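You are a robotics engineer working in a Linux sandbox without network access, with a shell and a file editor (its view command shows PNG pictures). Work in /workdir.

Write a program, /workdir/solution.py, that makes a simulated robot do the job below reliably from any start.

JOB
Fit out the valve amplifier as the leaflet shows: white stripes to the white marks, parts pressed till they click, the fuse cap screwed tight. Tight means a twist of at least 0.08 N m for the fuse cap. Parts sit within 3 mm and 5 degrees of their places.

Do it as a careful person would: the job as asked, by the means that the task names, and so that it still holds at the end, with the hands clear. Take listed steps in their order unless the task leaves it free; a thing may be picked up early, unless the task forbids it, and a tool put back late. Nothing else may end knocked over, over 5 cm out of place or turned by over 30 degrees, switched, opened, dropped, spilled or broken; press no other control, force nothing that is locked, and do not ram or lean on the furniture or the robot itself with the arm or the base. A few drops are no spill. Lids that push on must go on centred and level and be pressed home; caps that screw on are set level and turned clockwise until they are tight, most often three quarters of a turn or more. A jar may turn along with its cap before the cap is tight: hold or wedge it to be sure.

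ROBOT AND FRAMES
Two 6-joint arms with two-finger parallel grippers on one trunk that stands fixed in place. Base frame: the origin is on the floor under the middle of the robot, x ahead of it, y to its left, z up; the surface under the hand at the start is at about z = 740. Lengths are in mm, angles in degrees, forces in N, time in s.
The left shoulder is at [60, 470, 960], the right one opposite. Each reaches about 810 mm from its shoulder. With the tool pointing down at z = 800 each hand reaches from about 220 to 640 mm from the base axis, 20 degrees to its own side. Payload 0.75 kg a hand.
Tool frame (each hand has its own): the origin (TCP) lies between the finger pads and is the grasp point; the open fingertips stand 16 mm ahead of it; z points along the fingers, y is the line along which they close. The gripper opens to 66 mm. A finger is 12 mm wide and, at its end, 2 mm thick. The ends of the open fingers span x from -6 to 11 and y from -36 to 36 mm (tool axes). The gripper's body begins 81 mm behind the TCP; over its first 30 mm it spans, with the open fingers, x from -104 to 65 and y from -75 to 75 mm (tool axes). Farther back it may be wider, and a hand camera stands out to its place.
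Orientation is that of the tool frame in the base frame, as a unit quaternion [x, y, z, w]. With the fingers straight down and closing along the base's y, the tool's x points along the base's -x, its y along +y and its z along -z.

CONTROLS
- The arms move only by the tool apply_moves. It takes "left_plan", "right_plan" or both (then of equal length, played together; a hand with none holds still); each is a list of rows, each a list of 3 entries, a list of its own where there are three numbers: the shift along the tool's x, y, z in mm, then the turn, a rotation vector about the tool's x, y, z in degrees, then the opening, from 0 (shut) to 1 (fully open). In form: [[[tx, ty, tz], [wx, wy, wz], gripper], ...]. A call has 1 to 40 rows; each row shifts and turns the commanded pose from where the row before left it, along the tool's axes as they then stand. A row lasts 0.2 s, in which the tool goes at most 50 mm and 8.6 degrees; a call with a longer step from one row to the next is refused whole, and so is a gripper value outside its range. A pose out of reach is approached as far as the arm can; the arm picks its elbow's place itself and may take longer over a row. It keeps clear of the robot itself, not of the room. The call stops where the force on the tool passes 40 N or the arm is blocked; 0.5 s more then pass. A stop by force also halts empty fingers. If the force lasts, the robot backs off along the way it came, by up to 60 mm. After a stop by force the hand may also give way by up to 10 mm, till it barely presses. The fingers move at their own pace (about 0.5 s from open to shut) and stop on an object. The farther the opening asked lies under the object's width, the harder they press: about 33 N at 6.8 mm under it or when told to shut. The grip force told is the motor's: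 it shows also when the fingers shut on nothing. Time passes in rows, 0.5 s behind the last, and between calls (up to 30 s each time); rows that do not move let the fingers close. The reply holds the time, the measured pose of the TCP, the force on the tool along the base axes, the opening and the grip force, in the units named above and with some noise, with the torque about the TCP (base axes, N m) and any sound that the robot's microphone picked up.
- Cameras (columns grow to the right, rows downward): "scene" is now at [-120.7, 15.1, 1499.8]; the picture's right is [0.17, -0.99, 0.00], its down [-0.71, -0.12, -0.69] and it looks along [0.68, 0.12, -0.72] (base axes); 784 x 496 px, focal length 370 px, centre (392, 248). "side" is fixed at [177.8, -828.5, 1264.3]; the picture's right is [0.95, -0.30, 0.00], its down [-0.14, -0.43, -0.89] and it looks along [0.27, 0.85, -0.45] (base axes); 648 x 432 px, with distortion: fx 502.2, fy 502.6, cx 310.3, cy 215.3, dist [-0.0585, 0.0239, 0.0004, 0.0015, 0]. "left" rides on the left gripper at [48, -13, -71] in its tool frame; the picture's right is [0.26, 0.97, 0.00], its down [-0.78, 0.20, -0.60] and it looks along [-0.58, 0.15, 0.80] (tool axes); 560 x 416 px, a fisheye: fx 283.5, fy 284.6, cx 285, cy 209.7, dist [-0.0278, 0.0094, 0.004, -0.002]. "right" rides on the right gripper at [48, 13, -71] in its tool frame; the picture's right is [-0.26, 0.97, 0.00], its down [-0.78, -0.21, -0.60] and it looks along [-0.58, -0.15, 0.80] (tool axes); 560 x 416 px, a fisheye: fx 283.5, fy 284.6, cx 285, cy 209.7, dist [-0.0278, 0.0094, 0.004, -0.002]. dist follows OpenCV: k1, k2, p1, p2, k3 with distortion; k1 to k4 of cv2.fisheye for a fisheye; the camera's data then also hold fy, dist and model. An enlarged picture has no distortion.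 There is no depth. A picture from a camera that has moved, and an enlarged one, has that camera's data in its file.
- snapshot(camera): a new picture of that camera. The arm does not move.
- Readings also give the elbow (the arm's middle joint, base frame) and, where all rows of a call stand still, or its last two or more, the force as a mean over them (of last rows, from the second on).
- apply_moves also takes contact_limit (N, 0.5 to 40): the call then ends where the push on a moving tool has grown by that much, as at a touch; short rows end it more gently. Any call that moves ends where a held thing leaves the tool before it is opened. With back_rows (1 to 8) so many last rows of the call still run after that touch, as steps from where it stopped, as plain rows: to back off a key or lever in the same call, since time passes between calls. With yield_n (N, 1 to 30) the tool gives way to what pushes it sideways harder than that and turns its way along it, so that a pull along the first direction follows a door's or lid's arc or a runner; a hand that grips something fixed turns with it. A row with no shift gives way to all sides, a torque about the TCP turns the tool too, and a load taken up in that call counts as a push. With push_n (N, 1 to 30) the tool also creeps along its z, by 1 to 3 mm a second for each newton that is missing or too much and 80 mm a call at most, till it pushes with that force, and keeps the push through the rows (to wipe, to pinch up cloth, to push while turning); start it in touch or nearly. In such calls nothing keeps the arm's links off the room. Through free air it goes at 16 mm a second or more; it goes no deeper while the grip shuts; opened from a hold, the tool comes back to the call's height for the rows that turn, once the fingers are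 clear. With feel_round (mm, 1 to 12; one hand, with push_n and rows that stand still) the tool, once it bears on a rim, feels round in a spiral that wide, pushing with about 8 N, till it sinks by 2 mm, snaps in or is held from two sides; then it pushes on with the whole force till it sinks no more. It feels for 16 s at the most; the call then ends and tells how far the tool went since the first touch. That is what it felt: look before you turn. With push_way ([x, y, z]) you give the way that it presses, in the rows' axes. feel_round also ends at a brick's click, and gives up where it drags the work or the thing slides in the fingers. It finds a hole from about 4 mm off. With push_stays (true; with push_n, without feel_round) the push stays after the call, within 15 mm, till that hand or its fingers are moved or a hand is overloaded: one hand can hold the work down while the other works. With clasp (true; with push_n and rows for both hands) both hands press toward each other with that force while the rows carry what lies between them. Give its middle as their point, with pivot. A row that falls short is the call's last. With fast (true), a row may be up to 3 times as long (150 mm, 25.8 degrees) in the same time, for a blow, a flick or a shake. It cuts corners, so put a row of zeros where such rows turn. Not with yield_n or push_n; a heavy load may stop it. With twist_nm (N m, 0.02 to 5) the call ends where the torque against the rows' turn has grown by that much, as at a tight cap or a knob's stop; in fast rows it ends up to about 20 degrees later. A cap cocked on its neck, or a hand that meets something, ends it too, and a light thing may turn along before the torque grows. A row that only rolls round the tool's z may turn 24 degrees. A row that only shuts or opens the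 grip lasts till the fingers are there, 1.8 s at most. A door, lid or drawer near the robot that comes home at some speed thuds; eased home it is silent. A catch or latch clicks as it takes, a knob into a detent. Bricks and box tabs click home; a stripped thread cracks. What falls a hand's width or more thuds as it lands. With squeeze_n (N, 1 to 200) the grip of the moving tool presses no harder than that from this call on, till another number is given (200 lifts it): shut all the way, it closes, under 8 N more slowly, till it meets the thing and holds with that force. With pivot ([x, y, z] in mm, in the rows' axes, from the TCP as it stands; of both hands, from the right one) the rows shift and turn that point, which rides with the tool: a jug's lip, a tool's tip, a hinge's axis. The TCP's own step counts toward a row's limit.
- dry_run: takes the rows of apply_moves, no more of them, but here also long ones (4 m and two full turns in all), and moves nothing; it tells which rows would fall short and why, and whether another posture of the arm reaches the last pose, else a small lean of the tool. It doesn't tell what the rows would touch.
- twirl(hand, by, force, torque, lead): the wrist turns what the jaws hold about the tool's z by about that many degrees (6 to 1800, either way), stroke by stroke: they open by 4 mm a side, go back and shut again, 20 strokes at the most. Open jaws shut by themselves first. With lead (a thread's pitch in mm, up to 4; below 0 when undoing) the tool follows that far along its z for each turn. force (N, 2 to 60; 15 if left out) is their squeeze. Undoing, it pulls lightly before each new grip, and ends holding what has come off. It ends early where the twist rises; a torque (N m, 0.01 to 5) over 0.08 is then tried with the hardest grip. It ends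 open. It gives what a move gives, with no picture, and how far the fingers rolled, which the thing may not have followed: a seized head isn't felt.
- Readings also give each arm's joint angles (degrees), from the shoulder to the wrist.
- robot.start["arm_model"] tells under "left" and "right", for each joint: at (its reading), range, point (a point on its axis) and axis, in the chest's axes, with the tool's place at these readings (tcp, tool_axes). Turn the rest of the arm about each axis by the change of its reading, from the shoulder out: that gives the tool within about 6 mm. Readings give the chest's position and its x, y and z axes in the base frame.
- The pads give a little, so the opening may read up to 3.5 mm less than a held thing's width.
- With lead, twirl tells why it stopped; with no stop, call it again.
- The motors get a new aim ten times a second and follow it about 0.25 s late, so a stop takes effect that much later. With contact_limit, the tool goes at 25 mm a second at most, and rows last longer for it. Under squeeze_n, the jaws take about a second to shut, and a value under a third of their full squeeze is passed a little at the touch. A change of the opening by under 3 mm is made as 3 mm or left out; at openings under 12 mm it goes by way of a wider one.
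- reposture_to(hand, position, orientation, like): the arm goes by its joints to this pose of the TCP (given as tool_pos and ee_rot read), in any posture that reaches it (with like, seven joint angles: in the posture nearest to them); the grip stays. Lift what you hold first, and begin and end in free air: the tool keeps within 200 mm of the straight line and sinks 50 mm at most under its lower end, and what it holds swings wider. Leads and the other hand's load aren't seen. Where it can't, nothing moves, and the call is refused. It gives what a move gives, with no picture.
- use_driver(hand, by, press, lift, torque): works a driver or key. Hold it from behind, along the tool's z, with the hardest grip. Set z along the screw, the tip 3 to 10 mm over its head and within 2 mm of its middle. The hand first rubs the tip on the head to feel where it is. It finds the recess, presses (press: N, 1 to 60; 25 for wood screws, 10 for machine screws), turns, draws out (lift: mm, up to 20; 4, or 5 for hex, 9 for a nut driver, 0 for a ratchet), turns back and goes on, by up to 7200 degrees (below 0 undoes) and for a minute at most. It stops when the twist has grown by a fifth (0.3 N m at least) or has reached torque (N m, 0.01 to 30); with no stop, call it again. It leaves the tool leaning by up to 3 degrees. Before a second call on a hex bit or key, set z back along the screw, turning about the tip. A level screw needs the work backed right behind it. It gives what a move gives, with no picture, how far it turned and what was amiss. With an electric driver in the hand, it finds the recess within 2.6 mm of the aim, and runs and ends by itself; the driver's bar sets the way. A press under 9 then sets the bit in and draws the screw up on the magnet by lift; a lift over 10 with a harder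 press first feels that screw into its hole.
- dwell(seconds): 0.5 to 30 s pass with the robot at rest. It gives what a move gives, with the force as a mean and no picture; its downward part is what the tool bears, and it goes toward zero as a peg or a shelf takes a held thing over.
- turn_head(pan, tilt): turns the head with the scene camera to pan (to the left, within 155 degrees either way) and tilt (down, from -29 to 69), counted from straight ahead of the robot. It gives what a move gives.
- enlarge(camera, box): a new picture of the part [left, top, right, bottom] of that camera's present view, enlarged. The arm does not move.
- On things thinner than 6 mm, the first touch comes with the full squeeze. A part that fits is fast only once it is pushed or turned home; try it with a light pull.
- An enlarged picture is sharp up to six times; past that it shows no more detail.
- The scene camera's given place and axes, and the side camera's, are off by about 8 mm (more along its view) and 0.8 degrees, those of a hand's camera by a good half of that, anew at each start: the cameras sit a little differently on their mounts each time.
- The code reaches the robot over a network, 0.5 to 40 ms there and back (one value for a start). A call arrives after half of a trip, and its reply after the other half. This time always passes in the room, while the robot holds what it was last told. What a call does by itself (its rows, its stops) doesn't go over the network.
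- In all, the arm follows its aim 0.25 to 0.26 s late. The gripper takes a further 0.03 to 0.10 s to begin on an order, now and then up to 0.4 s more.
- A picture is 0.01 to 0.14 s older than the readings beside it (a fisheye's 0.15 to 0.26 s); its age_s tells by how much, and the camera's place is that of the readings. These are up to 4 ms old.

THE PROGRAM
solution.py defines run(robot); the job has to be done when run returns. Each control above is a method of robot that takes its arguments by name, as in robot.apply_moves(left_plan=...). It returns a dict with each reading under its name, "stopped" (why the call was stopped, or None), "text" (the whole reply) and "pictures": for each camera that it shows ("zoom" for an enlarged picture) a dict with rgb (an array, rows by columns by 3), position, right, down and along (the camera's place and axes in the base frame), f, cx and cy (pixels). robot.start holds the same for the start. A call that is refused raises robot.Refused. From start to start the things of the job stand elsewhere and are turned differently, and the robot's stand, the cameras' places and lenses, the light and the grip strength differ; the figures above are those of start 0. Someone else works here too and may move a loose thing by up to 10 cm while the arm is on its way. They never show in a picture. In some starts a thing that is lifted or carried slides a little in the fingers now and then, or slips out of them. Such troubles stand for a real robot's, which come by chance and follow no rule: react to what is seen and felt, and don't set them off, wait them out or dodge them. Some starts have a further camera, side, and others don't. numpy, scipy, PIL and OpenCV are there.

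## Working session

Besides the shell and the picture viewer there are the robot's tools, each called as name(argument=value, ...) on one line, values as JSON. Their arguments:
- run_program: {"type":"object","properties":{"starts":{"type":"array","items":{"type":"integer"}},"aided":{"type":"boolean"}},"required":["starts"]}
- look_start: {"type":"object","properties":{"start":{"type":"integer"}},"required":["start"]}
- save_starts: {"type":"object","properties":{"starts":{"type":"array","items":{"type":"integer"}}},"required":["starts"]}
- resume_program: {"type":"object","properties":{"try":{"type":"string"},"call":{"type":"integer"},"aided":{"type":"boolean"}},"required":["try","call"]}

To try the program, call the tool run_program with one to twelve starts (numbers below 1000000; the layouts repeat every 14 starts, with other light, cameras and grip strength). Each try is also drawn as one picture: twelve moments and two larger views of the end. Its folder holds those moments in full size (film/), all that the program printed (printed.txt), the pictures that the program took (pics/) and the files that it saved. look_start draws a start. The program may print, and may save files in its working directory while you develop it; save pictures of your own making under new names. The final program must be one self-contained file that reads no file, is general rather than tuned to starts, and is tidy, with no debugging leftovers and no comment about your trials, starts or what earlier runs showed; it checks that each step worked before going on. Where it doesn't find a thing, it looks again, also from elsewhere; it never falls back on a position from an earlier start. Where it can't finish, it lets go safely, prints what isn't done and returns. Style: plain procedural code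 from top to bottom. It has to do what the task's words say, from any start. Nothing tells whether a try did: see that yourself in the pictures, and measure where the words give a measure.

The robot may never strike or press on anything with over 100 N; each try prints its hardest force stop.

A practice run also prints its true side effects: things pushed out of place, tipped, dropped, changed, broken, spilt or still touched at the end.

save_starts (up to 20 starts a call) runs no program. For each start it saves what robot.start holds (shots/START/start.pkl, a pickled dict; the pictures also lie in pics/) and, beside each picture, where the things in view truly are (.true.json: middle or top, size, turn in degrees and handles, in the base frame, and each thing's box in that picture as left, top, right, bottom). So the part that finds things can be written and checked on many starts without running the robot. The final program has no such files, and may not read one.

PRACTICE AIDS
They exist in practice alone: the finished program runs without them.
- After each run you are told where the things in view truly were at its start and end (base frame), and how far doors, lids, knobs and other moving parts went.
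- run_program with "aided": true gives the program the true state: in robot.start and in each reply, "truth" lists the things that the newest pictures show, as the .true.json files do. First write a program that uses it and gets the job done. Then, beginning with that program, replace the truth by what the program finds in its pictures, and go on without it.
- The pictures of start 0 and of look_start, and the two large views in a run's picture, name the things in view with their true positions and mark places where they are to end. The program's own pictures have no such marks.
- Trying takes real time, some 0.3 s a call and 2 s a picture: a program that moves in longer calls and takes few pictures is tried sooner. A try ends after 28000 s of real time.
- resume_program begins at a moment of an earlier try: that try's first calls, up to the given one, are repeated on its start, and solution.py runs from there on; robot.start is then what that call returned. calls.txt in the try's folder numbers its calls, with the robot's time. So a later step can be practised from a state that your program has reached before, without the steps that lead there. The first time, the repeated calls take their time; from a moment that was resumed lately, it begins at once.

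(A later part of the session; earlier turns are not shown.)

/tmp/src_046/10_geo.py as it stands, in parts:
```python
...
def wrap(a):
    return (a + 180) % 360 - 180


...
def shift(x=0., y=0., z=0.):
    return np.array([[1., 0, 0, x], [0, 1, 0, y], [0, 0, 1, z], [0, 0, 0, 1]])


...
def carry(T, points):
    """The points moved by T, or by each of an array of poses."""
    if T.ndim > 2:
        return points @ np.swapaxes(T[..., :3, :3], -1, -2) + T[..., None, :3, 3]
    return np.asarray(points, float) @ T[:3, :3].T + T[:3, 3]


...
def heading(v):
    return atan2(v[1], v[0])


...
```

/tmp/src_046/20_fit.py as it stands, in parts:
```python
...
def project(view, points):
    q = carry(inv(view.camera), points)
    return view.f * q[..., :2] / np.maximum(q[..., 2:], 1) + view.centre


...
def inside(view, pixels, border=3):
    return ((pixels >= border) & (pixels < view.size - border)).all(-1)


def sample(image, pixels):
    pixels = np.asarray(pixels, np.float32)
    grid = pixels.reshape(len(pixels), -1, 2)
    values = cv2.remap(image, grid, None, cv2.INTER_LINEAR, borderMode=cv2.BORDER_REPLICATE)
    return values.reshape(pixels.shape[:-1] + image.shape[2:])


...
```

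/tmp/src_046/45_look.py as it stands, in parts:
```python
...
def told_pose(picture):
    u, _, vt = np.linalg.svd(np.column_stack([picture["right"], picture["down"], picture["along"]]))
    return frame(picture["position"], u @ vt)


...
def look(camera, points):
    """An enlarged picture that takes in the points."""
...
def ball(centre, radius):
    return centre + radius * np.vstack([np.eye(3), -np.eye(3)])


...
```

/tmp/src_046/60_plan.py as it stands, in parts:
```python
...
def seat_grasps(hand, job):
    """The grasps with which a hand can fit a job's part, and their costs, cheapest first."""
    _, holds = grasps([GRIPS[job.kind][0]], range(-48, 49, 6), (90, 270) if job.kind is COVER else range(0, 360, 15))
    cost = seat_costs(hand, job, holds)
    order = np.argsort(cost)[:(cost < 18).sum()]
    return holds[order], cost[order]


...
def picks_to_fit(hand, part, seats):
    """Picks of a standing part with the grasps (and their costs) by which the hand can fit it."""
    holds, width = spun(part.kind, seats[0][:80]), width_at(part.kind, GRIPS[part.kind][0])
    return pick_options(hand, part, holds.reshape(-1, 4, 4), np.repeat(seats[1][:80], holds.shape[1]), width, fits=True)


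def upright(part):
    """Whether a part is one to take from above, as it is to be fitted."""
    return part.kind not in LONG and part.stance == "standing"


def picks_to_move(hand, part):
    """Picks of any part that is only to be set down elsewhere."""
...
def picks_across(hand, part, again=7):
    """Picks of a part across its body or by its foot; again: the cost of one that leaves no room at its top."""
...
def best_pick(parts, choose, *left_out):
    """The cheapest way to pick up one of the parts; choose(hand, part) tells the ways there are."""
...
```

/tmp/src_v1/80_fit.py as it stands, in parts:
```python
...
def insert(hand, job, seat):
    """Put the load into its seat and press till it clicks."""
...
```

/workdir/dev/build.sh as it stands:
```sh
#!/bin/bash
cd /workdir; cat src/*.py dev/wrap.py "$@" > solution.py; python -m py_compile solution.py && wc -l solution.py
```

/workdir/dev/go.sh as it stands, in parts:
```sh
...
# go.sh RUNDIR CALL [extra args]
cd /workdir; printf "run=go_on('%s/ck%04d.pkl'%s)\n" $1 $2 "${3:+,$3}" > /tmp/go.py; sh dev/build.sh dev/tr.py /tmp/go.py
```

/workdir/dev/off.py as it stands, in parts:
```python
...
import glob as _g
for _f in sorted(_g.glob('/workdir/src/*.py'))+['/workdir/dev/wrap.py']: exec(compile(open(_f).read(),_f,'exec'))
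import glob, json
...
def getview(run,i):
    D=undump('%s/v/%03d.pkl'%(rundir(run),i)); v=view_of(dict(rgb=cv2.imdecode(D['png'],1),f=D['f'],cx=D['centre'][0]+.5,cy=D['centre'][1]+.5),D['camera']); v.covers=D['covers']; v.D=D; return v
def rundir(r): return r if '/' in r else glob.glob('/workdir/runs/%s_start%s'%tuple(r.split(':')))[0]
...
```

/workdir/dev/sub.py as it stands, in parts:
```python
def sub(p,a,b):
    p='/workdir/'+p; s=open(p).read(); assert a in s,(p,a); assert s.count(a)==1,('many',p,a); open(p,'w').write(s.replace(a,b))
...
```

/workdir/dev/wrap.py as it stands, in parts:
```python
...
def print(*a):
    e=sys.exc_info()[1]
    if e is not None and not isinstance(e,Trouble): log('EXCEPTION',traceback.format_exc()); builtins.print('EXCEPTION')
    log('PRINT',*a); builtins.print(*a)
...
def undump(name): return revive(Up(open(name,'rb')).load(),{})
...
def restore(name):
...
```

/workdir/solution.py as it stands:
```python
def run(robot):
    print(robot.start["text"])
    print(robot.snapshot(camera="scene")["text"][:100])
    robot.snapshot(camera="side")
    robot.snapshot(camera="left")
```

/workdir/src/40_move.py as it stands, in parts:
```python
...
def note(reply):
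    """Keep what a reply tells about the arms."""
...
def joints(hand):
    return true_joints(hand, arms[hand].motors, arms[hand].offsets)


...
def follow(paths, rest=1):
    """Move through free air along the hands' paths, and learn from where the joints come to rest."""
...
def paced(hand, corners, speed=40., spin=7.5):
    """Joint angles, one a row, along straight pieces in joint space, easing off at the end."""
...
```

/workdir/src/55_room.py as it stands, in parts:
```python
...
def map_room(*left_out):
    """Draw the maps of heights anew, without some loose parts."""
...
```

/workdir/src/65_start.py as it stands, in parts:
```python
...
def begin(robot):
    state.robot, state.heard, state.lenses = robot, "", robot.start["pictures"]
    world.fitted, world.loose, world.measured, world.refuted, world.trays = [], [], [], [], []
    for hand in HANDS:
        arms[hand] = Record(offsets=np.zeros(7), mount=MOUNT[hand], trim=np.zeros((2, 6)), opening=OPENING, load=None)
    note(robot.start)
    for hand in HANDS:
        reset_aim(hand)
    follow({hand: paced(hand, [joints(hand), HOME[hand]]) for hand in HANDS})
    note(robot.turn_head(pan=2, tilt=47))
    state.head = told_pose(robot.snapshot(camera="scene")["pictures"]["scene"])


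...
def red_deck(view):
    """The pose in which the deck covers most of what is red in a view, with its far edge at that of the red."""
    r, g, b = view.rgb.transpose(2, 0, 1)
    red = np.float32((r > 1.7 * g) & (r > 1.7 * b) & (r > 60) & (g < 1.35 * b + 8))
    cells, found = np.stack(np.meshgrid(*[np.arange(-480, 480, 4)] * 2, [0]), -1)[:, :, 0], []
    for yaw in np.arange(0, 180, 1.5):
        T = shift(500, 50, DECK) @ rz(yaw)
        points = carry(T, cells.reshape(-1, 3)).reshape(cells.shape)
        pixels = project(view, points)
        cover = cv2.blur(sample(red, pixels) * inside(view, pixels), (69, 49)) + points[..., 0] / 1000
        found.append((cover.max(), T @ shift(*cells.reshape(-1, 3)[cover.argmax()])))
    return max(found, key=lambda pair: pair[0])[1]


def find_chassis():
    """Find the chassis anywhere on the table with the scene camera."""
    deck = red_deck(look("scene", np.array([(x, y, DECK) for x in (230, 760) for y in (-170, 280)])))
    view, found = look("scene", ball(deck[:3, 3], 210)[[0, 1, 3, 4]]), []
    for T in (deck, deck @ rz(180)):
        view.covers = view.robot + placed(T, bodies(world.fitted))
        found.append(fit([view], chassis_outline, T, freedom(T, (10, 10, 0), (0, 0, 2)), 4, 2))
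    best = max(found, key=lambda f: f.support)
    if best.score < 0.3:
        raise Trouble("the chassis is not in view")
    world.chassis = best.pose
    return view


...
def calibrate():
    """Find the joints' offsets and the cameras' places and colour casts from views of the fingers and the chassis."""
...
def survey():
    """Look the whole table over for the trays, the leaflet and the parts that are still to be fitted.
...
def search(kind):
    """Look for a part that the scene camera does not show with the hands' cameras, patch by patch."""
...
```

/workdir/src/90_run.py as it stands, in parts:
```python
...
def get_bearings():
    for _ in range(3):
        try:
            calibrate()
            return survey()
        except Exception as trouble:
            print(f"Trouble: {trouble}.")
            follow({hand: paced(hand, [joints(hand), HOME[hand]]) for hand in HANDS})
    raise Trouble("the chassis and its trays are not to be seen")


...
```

```bash
cd /workdir; export OMP_NUM_THREADS=1 OPENBLAS_NUM_THREADS=1; python - <<'E'
import sys; sys.path.insert(0,'/workdir/dev')
from sub import *
sub('src/65_start.py','''    """The pose in which the deck covers most of what is red in a view, with its far edge at that of the red."""''','''    """The pose in which the deck covers most of what is red in a view. The red side may draw it too near."""''')
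sub('src/65_start.py','''        points = carry(T, cells.reshape(-1, 3)).reshape(cells.shape)
        pixels = project(view, points)
        cover = cv2.blur(sample(red, pixels) * inside(view, pixels), (69, 49)) + points[..., 0] / 1000
''','''        pixels = project(view, carry(T, cells))
        cover = cv2.blur(sample(red, pixels) * inside(view, pixels), (69, 49))
''')
sub('src/65_start.py','''    view, found = look("scene", ball(deck[:3, 3], 210)[[0, 1, 3, 4]]), []
    for T in (deck, deck @ rz(180)):
''','''    view, found = look("scene", ball(deck[:3, 3] + 20 * X, 210)[[0, 1, 3, 4]]), []
    for T in (shift(farther) @ deck @ rz(turn) for farther in (3, 18, 33, 48) for turn in (0, 180)):
''')
E
cat > /tmp/t5.py <<'E'
exec(open('/workdir/dev/off.py').read())
import time
world.fitted=[]
Rs=sorted(glob.glob('/workdir/runs/04[0-7]_start*'))[int(sys.argv[1])::2]
for R in Rs:
    if not os.path.exists(R+'/v/002.pkl') or undump(R+'/v/001.pkl')['by']!='find_chassis': continue
    vs=[getview(R,1),getview(R,2)]
    for v in vs: v.robot=list(v.covers)
    it=iter(vs); look=lambda *a: next(it)
    d=red_deck(vs[0])
    t=time.time()
    try: find_chassis()
    except Exception as e: print(R,'FAIL',e); continue
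    t=time.time()-t; T=world.chassis
    C=undump(R+'/v/002_camera_sighting.pkl')['pose'] if os.path.exists(R+'/v/002_camera_sighting.pkl') else shift(576,23,DECK)@rz(175)
    print(R[-12:],(d-C)[:2,3],(T-C)[:2,3],round(wrap((heading(T[:3,0])-heading(C[:3,0]))),1),round(heading(C[:3,0])),'%.1fs'%t)
E
python /tmp/t5.py 0 > /tmp/o0 & python /tmp/t5.py 1 > /tmp/o1; wait; sort /tmp/o0 /tmp/o1
```

```text
041_start203 [-6.4 -2.6] [-4.9 -0.8] -0.1 179 3.2s
041_start205 [-5.   0.4] [0.9 0.1] 0.1 169 3.2s
041_start209 [-2.9  0.7] [1.2 0.1] -0.1 169 3.2s
041_start211 [-43.9   2. ] [-14.8  -1.3] -0.0 -95 3.2s
041_start214 [-4.1 -0. ] [-2.8 -0.3] -0.2 175 2.9s
041_start215 [-6.   0.3] [-0.8 -0.1] -0.2 -154 2.9s
041_start217 [-9.4 -1.6] [-8.8 -1. ] -0.0 178 2.9s
041_start223 [7.  2.7] [13.7  1.4] 0.2 169 3.0s
041_start231 [-2.7 -1.7] [2.4 0.3] 0.0 179 3.0s
041_start237 [-16.1  -3.8] [-19.5  -2.5] -0.2 169 2.9s
043_start214 [-4.1 -0. ] [-2.8 -0.3] -0.2 175 3.2s
043_start215 [-6.   0.3] [-0.8 -0.1] -0.2 -154 3.0s
043_start217 [-9.4 -1.6] [-8.8 -1. ] -0.0 178 3.0s
043_start225 [-48.1   1.6] [-15.1  -0.6] 0.7 -94 3.1s
043_start229 [-9.5 -0.6] [-7.7 -0.5] -0.2 -153 3.0s
043_start237 [-16.1  -3.8] [-19.9  -2.3] -0.2 169 3.0s
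043_start243 [-8.6  0.9] [-4.9 -0.4] -0.2 -153 3.1s
043_start245 [-9.  -1.1] [-8.7 -0.9] 0.0 178 3.1s
043_start251 [-7.3 -1.1] [-5.9 -0.7] -0.0 169 3.2s
043_start265 [-1.1  2.7] [5.4 0.5] 0.0 169 3.1s
044_start223 [6.9 2.7] [13.7  1.4] 0.2 169 3.1s
044_start228 [-12.4   2. ] [-11.3   0. ] 0.1 174 3.1s
044_start237 [-16.2  -3.8] [-19.6  -2.3] -0.3 169 3.1s
044_start239 [-47.4   1. ] [-12.8  -0.5] 0.3 -95 3.0s
044_start251 [-7.4 -1.2] [-6.  -0.7] -0.0 169 3.0s
044_start257 [-4.2  0.5] [-2.2 -0.1] 0.1 -153 3.3s
044_start259 [-6.9 -1.5] [-6.2 -0.5] 0.2 177 3.0s
044_start265 [-1.   2.8] [5.4 0.5] 0.0 169 3.0s
044_start279 [-1.5 -0.4] [1.4 0.2] 0.1 168 3.1s
044_start293 [-1.2  0.2] [5.1 0.6] 0.2 169 2.9s
045_start300 [-27.3  -4.9] [7.9 0.5] -0.2 -90 3.0s
045_start301 [-1.8  0.9] [0.8 0.1] -0.0 178 2.9s
045_start302 [-27.7  -1.1] [ 3.7 -0. ] 0.1 -91 3.2s
045_start303 [-2.1 -0.5] [1.  0.1] 0.1 170 3.2s
045_start304 [-5.2 -1.7] [-1.8 -0.3] -0.0 -2 3.1s
045_start305 [-26.4   0.3] [5.6 0.3] -0.0 -88 3.1s
045_start306 [-34.6  -1.7] [-0.2 -0.1] -0.3 -89 3.2s
045_start307 [-0.4  2.1] [5.3 0.6] 0.1 169 3.1s
045_start308 [-27.9  -2. ] [0.8 0.1] 0.1 91 3.1s
045_start309 [-35.    1.1] [1.1 0.1] 0.0 -95 3.1s
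046_start310 [-10.9  -0.7] [-9.7 -0.7] -0.2 -168 3.0s
046_start311 [-32.4  -3.6] [-0.1  0. ] 0.4 -90 3.1s
046_start312 [ 0.4 -0.8] [4.7 0.1] -0.1 175 3.2s
046_start313 [-3.1 -1.2] [-1.3 -0. ] 0.1 -154 3.2s
046_start314 [-43.3  -1.1] [-17.2  -2.1] -0.4 -90 3.2s
046_start315 [-0.5 -0. ] [5.  0.5] 0.1 178 3.3s
046_start316 [-32.8   0.9] [0.2 0. ] 0.1 -92 3.0s
046_start317 [-14.   -0.4] [-15.3  -1.7] -0.2 171 2.9s
046_start318 [-19.2  -2.8] [-17.3  -2.5] -0.0 -3 3.0s
046_start319 [-26.1  -6.9] [10.8  0.5] -0.1 -88 3.1s
047_start320 [-28.   -3.9] [1.3 0.1] -0.2 -89 3.1s
047_start321 [-8.2 -0.6] [-4.7 -0.5] -0.0 169 3.1s
047_start322 [-23.7   0.7] [-8.3 -1.1] 0.1 91 3.0s
047_start323 [-41.    0.9] [-10.9  -0.5] 0.2 -95 3.0s
047_start324 [-13.   -1.3] [-9.9 -0.5] -0.2 -168 3.0s
047_start325 [-32.   -0.9] [-4.8 -0.2] 0.2 -90 3.0s
047_start326 [-14.4   0.4] [-12.2   0.3] -0.0 175 3.3s
047_start327 [-11.8  -0.2] [-12.   -0.8] -0.2 -153 3.0s
047_start328 [-40.1  -3.5] [-11.5  -0.1] 0.9 -90 3.0s
047_start329 [-5.2 -1.3] [-0.1 -0.2] -0.2 177 3.0s
```

```bash
cd /workdir; export OMP_NUM_THREADS=1 OPENBLAS_NUM_THREADS=1; python - <<'E'
import sys; sys.path.insert(0,'/workdir/dev')
from sub import *
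sub('src/65_start.py','''    follow({hand: paced(hand, [joints(hand), HOME[hand]]) for hand in HANDS})
    note(robot.turn_head(pan=2, tilt=47))
    state.head = told_pose(robot.snapshot(camera="scene")["pictures"]["scene"])
''','''    go_home()


def go_home():
    follow({hand: paced(hand, [joints(hand), HOME[hand]]) for hand in HANDS})


def turn_head(pan, tilt):
    note(state.robot.turn_head(pan=pan, tilt=tilt))
    state.head = told_pose(state.robot.snapshot(camera="scene")["pictures"]["scene"])
''')
sub('src/65_start.py','''    world.fitted, world.loose, world.measured, world.refuted, world.trays = [], [], [], [], []
''','''    world.fitted, world.loose, world.measured, world.refuted, world.trays = [], [], [], [], []
    world.heights = [np.full(MAP_SIZE, TABLE)] * len(MARGINS)
''')
sub('src/90_run.py','''    for _ in range(3):
        try:
            calibrate()
            return survey()
        except Exception as trouble:
            print(f"Trouble: {trouble}.")
            follow({hand: paced(hand, [joints(hand), HOME[hand]]) for hand in HANDS})
''','''    for pan, tilt in ((2, 47), (2, 47), (7, 50), (-3, 44)):
        try:
            turn_head(pan, tilt)
            calibrate()
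            return survey()
        except Exception as trouble:
            print(f"Trouble: {trouble}.")
            go_home()
''')
E
for r in "047 320" "047 323" "046 319"; do echo == $r; W=200 sh dev/lg.sh $r | awk '/JOB/{j=$0; buf=""} {buf=buf"\n"$0} /does not go into/{print j; print buf; f=1; buf=""} ' | grep -E "JOB|stripe_turn|LOAD|sinks|line_up|TROUBLE" | cut -c1-170 | head -40;  W=200 sh dev/lg.sh $r | grep -A30 "PRINT.*does not go into" | grep -E "stripe_turn|LOAD|sinks" | head -8; done
```

```text
== 047 320
642.4 #363 ======== JOB 6 small valve
642.4 #363 ======== JOB 6 small valve
671.0 #374 stripe_turn [] (0.0, 0, [(0.0, 0), (0.0, 0), (0.0, 0)])
673.6 #376 stripe_turn [] (0.0, 0, [(0.0, 0), (0.0, 0), (0.0, 0), (0.0, 0)])
677.6 #378 stripe_turn [] (0.0, 0, [(0.0, 0), (0.0, 0), (0.0, 0), (0.0, 0), (0.0, 0)])
685.6 #380 stripe_turn [] (0.0, 0, [(0.0, 0), (0.0, 0), (0.0, 0), (0.0, 0), (0.0, 0), (0.0, 0)])
688.4 #382 stripe_turn [] (0.0, 0, [(0.0, 0), (0.0, 0), (0.0, 0), (0.0, 0), (0.0, 0), (0.0, 0), (0.0, 0)])
730.2 #392 stripe_turn [] (0.0, 0, [(0.0, 0)])
733.8 #394 stripe_turn [] (0.1, 1, [(0.0, 0), (1.26, 0)])
744.2 #397 stripe_turn [] (0.1, 1, [(0.0, 0), (1.26, 0), (0.66, 19)])
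747.0 #399 stripe_turn [] (0.1, 1, [(0.0, 0), (1.26, 0), (0.66, 19), (0.42, 19)])
752.2 #401 stripe_turn [] (0.1, 1, [(0.0, 0), (1.26, 0), (0.66, 19), (0.42, 19), (0.0, 0)])
755.8 #402 line_up ['right'] ('z44 t-0 turn90', 'q', ([57.4, 32.9, 76.7, 0.1, 70.7, 147.2])) cpu 1.3
755.8 #405 LOAD views 2 foot [0.4 -1. 24.8] lean [0. 0.5] change [0.6 -0.1 -2.5 -0.2 0.1 0.]
765.7 #413 sinks_past ['right', 10] False
767.4 #417 LOAD views 2 foot [1.2 -0.8 21.3] lean [-0.6 0.1] change [-0.1 -0.1 1.2 -0.1 -0.6 -0.]
777.6 #425 sinks_past ['right', 10] False
779.2 #429 LOAD views 2 foot [0.4 -0.9 21.9] lean [-0.9 0.1] change [0.6 -0. 0.6 -0. -1. -0.]
789.4 #437 sinks_past ['right', 10] False
790.9 #441 LOAD views 2 foot [1.1 0.1 20.2] lean [-0.4 0.3] change [0.5 -0.1 -0.8 -0.2 -0.3 -0.]
800.9 #449 sinks_past ['right', 10] False
802.5 #453 LOAD views 2 foot [0.9 -0.1 21.4] lean [0. 0.1] change [-0. -0.1 0.2 0. -0. -0.]
812.0 #461 sinks_past ['right', 10] False
813.5 #465 LOAD views 2 foot [-0.7 2.5 21.4] lean [-0.6 -0.1] change [0.5 -0.1 -0.1 -0.1 -0.6 -0.]
820.8 #470 sinks_past ['right', 10] False
822.3 #474 LOAD views 2 foot [0.4 -0.2 21.7] lean [1.7 -0.] change [0.3 -0.1 0.1 0.3 1.7 -0.]
832.3 #482 sinks_past ['right', 10] False
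833.8 #486 LOAD views 2 foot [-0.8 -0.4 22.7] lean [-2.1 -0.3] change [0.2 0.2 -0.2 -0. -2.4 -0.]
843.6 #494 sinks_past ['right', 10] False
845.1 #498 LOAD views 2 foot [3.1 0.8 21.9] lean [-0.7 -0.2] change [0.5 -0.1 -0.3 0. -0.7 -0.]
850.9 #502 sinks_past ['right', 10] False
852.7 #506 LOAD views 2 foot [-0.9 1.6 23.9] lean [-0. 0.4] change [0.1 0. 0.2 -0.2 -0.1 0.]
862.3 #514 sinks_past ['right', 10] False
863.8 #518 LOAD views 2 foot [-2.4 0.1 22.3] lean [3.4 -0.1] change [-0.2 -0.1 0.5 0.2 3.2 -0.]
873.8 #526 sinks_past ['right', 10] False
875.3 #530 LOAD views 2 foot [-2.2 0. 23.2] lean [-2.9 -0.2] change [0.2 0.1 -0.2 0.1 -3.2 -0.]
885.3 #538 sinks_past ['right', 10] False
886.8 #539 TROUBLE the small valve does not go into its seat in ['persist', 'fit_part', 'fit_part', 'seat_part', 'seat_part', 'pass_rim']
642.4 #363 ======== JOB 6 small valve
891.7 #548 stripe_turn [] (0.0, 0, [(0.0, 0)])
910.4 #550 stripe_turn [] (16.6, 1, [(0.0, 0), (0.48, 17)])
913.0 #552 stripe_turn [] (16.8, 2, [(0.0, 0), (0.48, 17), (0.72, 17)])
917.4 #556 LOAD views 2 foot [0.5 0.4 27.1] lean [0. 0.1] change [0.6 -0. -0.4 0.2 -0. 0.]
923.0 #560 sinks_past ['right', 10] True
923.0 #563 LOAD views 2 foot [-0. -0. 4.3] lean [-0.2 0.6] change [0.1 -0.2 -0.4 -0.4 0. 0.]
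== 047 323
1015.8 #554 ======== JOB 7 brown-based valve
1015.8 #554 ======== JOB 7 brown-based valve
1045.0 #570 stripe_turn [] (-78.2, 1, [(0.0, 0), (0.29, -78), (0.0, 0)])
1068.6 #583 stripe_turn [] (0.0, 0, [(0.0, 0)])
1072.4 #585 stripe_turn [] (-0.2, 1, [(0.0, 0), (1.0, 0)])
1075.2 #587 stripe_turn [] (-0.6, 2, [(0.0, 0), (1.0, 0), (0.78, -1)])
1079.0 #588 line_up ['right'] ('z58 t-18 turn-119', 'q', ([56.6, 48.6, 46.2, 1.3, 67.2, -4.5]))
1079.0 #591 LOAD views 2 foot [-1.3 -1.4 24.2] lean [2. -1.5] change [-0.8 0.9 -3. 1.5 1.7 -0.]
1088.2 #599 sinks_past ['right', 14] False
1090.0 #603 LOAD views 2 foot [0.4 -0.6 26.5] lean [-0.3 0.6] change [0.1 -0.6 0.5 -0.7 -0.2 -0.]
1103.3 #614 sinks_past ['right', 14] False
1105.2 #618 LOAD views 2 foot [2. -0.7 28.6] lean [-2.4 1.9] change [2. -1.7 0.6 -2. -2.4 -0.]
1114.6 #626 sinks_past ['right', 14] False
1116.3 #630 LOAD views 2 foot [1.4 -0.8 21.5] lean [-0.8 0.5] change [0.8 -0.5 -0.3 -0.3 -0.6 -0.]
1125.4 #638 sinks_past ['right', 14] False
1127.1 #642 LOAD views 2 foot [2.1 0.1 24.1] lean [-0.2 -0.2] change [0.6 -0.3 -0.5 0.1 -0.1 -0.]
1138.1 #651 sinks_past ['right', 14] False
1139.8 #655 LOAD views 2 foot [3.3 -3.2 21.6] lean [-2.7 1.4] change [2.1 -1. 0.4 -0.9 -1.9 -0.]
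1150.8 #664 sinks_past ['right', 14] False
1152.5 #668 LOAD views 2 foot [2.3 -0.2 22.9] lean [-2.6 1.9] change [1.5 -1.1 0.9 -2. -2.7 -0.]
1162.5 #676 sinks_past ['right', 14] False
1164.1 #680 LOAD views 2 foot [2.6 -2.6 22.1] lean [0.5 -0.1] change [0.2 -0. -1. 0.5 0.8 0.]
1175.2 #689 sinks_past ['right', 14] False
1176.9 #693 LOAD views 2 foot [4.9 0.8 27.1] lean [-1.9 1.2] change [0.5 -0.4 1.2 -1.1 -1.6 -0.]
1185.6 #700 sinks_past ['right', 14] False
1187.3 #704 LOAD views 2 foot [2.2 0.9 23.6] lean [-0.8 0.8] change [0.5 -0.4 -0.4 -0.5 -0.5 -0.]
1197.1 #712 sinks_past ['right', 14] False
1198.7 #716 LOAD views 2 foot [-2.1 1.3 27.3] lean [0.8 -0.7] change [0.5 -0.3 -0.7 0.7 0.7 0.]
1208.1 #724 sinks_past ['right', 14] False
1209.8 #728 LOAD views 2 foot [-0.1 -0.5 25.5] lean [-2.2 1.5] change [0.9 -0.5 1.2 -1.4 -2.1 -0.1]
1220.0 #736 sinks_past ['right', 14] False
1221.8 #737 TROUBLE the brown-based valve does not go into its seat in ['persist', 'fit_part', 'fit_part', 'seat_part', 'seat_part', 'pass_rim']
1015.8 #554 ======== JOB 7 brown-based valve
1227.3 #746 stripe_turn [] (0.0, 0, [(0.0, 0)])
1241.1 #748 stripe_turn [] (-6.2, 1, [(0.0, 0), (1.23, -6)])
1244.0 #750 stripe_turn [] (-7.0, 2, [(0.0, 0), (1.23, -6), (1.05, -7)])
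1247.9 #754 LOAD views 2 foot [-2.4 0.3 26.1] lean [2.7 -1.3] change [-1.1 0.8 -0.9 1.6 2.6 0.]
1256.2 #761 sinks_past ['right', 14] True
1256.2 #764 LOAD views 2 foot [0.1 0. 4.7] lean [1.2 -0.9] change [-0.7 0.4 0.4 1.1 1.4 -0.]
== 046 319
685.6 #370 ======== JOB 6 small valve
685.6 #370 ======== JOB 6 small valve
718.4 #386 stripe_turn [] (58.6, 1, [(0.0, 0), (0.0, 0), (1.36, 58)])
723.6 #391 stripe_turn [] (-7.3, 1, [(0.0, 0), (0.0, 0), (1.29, -7)])
744.6 #401 stripe_turn [] (0.0, 0, [(0.0, 0)])
746.6 #403 stripe_turn [] (4.4, 1, [(0.0, 0), (1.01, 4)])
749.4 #405 stripe_turn [] (4.1, 2, [(0.0, 0), (1.01, 4), (0.69, 3)])
753.2 #406 line_up ['right'] ('z45 t0 turn11', 'q', ([57.1, 31.3, 79.4, -0.2, 69.4, -133.5]))
753.2 #409 LOAD views 2 foot [0.6 0.6 24.7] lean [0.4 -3.4] change [-0.2 1. -2.4 3.6 0.5 -0.]
763.9 #418 sinks_past ['right', 10] False
765.6 #422 LOAD views 2 foot [1. -0.4 20.5] lean [-0.2 -0.5] change [0.1 0. 0.3 0.6 -0.2 -0.]
774.7 #430 sinks_past ['right', 10] False
776.4 #434 LOAD views 2 foot [-1.3 0.2 23.2] lean [0.3 0.1] change [-0.1 -0.1 -0.2 -0.2 -0. -0.]
784.1 #440 sinks_past ['right', 10] False
785.9 #444 LOAD views 2 foot [0.3 -1.3 21.7] lean [-0.3 0.5] change [0.1 -0.1 0.1 -0.3 -0.1 0.]
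794.9 #452 sinks_past ['right', 10] False
796.6 #456 LOAD views 2 foot [0. 0.1 23.1] lean [0.1 0.6] change [0.1 -0. -0.2 -0.7 -0. 0.]
804.4 #462 sinks_past ['right', 10] False
805.9 #466 LOAD views 2 foot [-1.8 -0.1 22.3] lean [-0.1 -0.1] change [0.2 -0.5 0.4 0. -0.3 -0.]
813.3 #472 sinks_past ['right', 10] False
815.0 #476 LOAD views 2 foot [0.4 1.8 23.3] lean [0. 1.] change [0. 0.1 0.2 -1.1 -0.1 0.]
823.1 #482 sinks_past ['right', 10] False
824.8 #486 LOAD views 2 foot [-0.3 -0.8 21.4] lean [-0.1 0.4] change [0.1 -0.2 -0.6 -0.6 0.1 0.]
836.4 #496 sinks_past ['right', 10] False
838.1 #500 LOAD views 2 foot [0.8 -0.4 22.6] lean [0.1 -0.] change [-0.1 0. 0.1 -0. 0.2 0.]
844.1 #504 sinks_past ['right', 10] False
845.6 #508 LOAD views 2 foot [0.3 2. 23.6] lean [-0.1 0.2] change [0.1 -0.2 0.3 -0.4 -0.2 0.]
851.2 #512 sinks_past ['right', 10] False
852.9 #516 LOAD views 2 foot [-1.3 0.1 21.6] lean [-0.2 0.5] change [0.1 -0.2 -0.2 -0.3 -0.1 0.]
862.0 #523 sinks_past ['right', 10] False
863.5 #527 LOAD views 2 foot [-1.6 -1.6 21.8] lean [0.3 -0.2] change [-0.1 -0.1 0.2 -0. 0.1 -0.]
873.3 #535 sinks_past ['right', 10] False
874.8 #536 TROUBLE the small valve does not go into its seat in ['persist', 'fit_part', 'fit_part', 'seat_part', 'seat_part', 'pass_rim']
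685.6 #370 ======== JOB 6 small valve
881.7 #545 stripe_turn [] (0.0, 0, [(0.0, 0)])
900.6 #547 stripe_turn [] (-3.5, 1, [(0.0, 0), (1.04, -3)])
903.3 #549 stripe_turn [] (-4.1, 2, [(0.0, 0), (1.04, -3), (0.74, -5)])
907.1 #553 LOAD views 2 foot [-0.1 0.3 26.7] lean [0.1 -0.1] change [-0.1 -0.1 -0.5 0.1 0.1 -0.]
915.6 #560 sinks_past ['right', 10] True
915.6 #563 LOAD views 2 foot [-0.1 0.3 5.8] lean [0.1 0.7] change [0.1 -0.1 -0. -0.6 0. 0.]
```

```bash
cd /workdir; python - <<'E'
import glob,re,collections
C=collections.defaultdict(collections.Counter)
for f in sorted(glob.glob('runs/04[1-7]_start*/out.txt')):
    n=0
    for l in open(f):
        m=re.search(r'==== JOB \d+ (.*)',l)
        if m: kind=m.group(1); n=0
        if ' sinks_past ' in l:
            if 'True' in l: C[kind][n]+=1; n=0
            else: n+=1
        if 'TROUBLE' in l and n: C[kind]['T%d'%n]+=1; n=0
for k,c in C.items(): print(k,sorted(c.items(),key=lambda x:str(x[0])))
E
```

```text
transformer cover [(0, 94), (1, 13), (2, 7), (3, 5), (5, 1), (7, 1)]
fuse [(0, 30)]
fuse cap [(0, 30)]
capacitor [(0, 57), (1, 1)]
small valve [(0, 58), ('T1', 2), ('T12', 2)]
brown-based valve [(0, 28), (3, 1), ('T12', 1)]
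screen [(0, 112)]
large valve [(0, 54), (1, 2)]
black knob [(0, 27), (1, 1)]
grey knob [(0, 53), (1, 3), (2, 1)]
```

```bash
cd /workdir; export OMP_NUM_THREADS=1 OPENBLAS_NUM_THREADS=1; cat > /tmp/t6.py <<'E'
exec(open('/workdir/dev/off.py').read())
import time
B=BOUNDS
runs=['046:%d'%s for s in range(310,320)]+['047:%d'%s for s in range(320,324)]
for r in runs[int(sys.argv[1])::2]:
    R=rundir(r); L=open(R+'/out.txt').read()
    cks=re.findall(r'#(\d+) CHECKPOINT job (\d+)',L); seen=set(); out=[]
    for call,j in cks:
        if j in seen: continue
        seen.add(j); job=JOBS[int(j)]; res=[]
        for BOUNDS in ([],B):
            restore(R+'/ck%04d.pkl'%int(call))
            seats={h:seat_grasps(h,job) for h in HANDS}
            def choose(hand, part):
                if not upright(part): return picks_across(hand, part)
                moves = picks_to_move(hand, part) if job.kind is not FUSE else []
                for option in moves: option.cost += seats[hand][1].min(initial=5) + 7
                return picks_to_fit(hand, part, seats[hand]) + moves
            o=best_pick([p for p in world.loose if p.kind is job.kind],choose)
            res.append([round(float(seats[h][1].min(initial=99)),1) for h in HANDS]+[round(float(o.cost),1) if o else 99])
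        if np.abs(np.subtract(*res)).max()>0.25: out.append('%s:%s %s->%s'%(j,job.kind.name,*res))
    t=time.time(); map_room(); print(r,'map %.2fs'%(time.time()-t),out,flush=True)
E
timeout 550 python /tmp/t6.py 0 > /tmp/o0 2>&1 & timeout 550 python /tmp/t6.py 1 > /tmp/o1 2>&1; wait; sort /tmp/o0 /tmp/o1
```

```text
046:310 map 0.06s []
046:311 map 0.07s []
046:312 map 0.06s []
046:313 map 0.07s []
046:314 map 0.07s []
046:315 map 0.05s []
046:316 map 0.06s []
046:317 map 0.06s []
046:318 map 0.06s []
046:319 map 0.06s []
047:320 map 0.07s ['13:grey knob [0.0, 2.3, 2.9]->[0.0, 2.6, 3.2]']
047:321 map 0.05s []
047:322 map 0.07s []
047:323 map 0.04s []
```

```bash
cd /workdir; cp -r src /tmp/src_049; sh dev/build.sh dev/tr.py; python dev/unused.py; awk 'length>120' src/*.py; python -c "
import solution; print(len(solution.JOBS))"; df -h /workdir | tail -1
```

```text
2920 solution.py
unused top ['_', 'run']
twice []
fuse_outline unused {'kind'}
find_trays unused {'eye'}
calibrate unused {'eye'}
fuse_in_stand unused {'eye'}
unread fields []
lines 2738 longest [120, 120, 120, 120, 120, 120, 120, 120] over120 0
15
/dev/vda        252G   25G   57G  30% /
```

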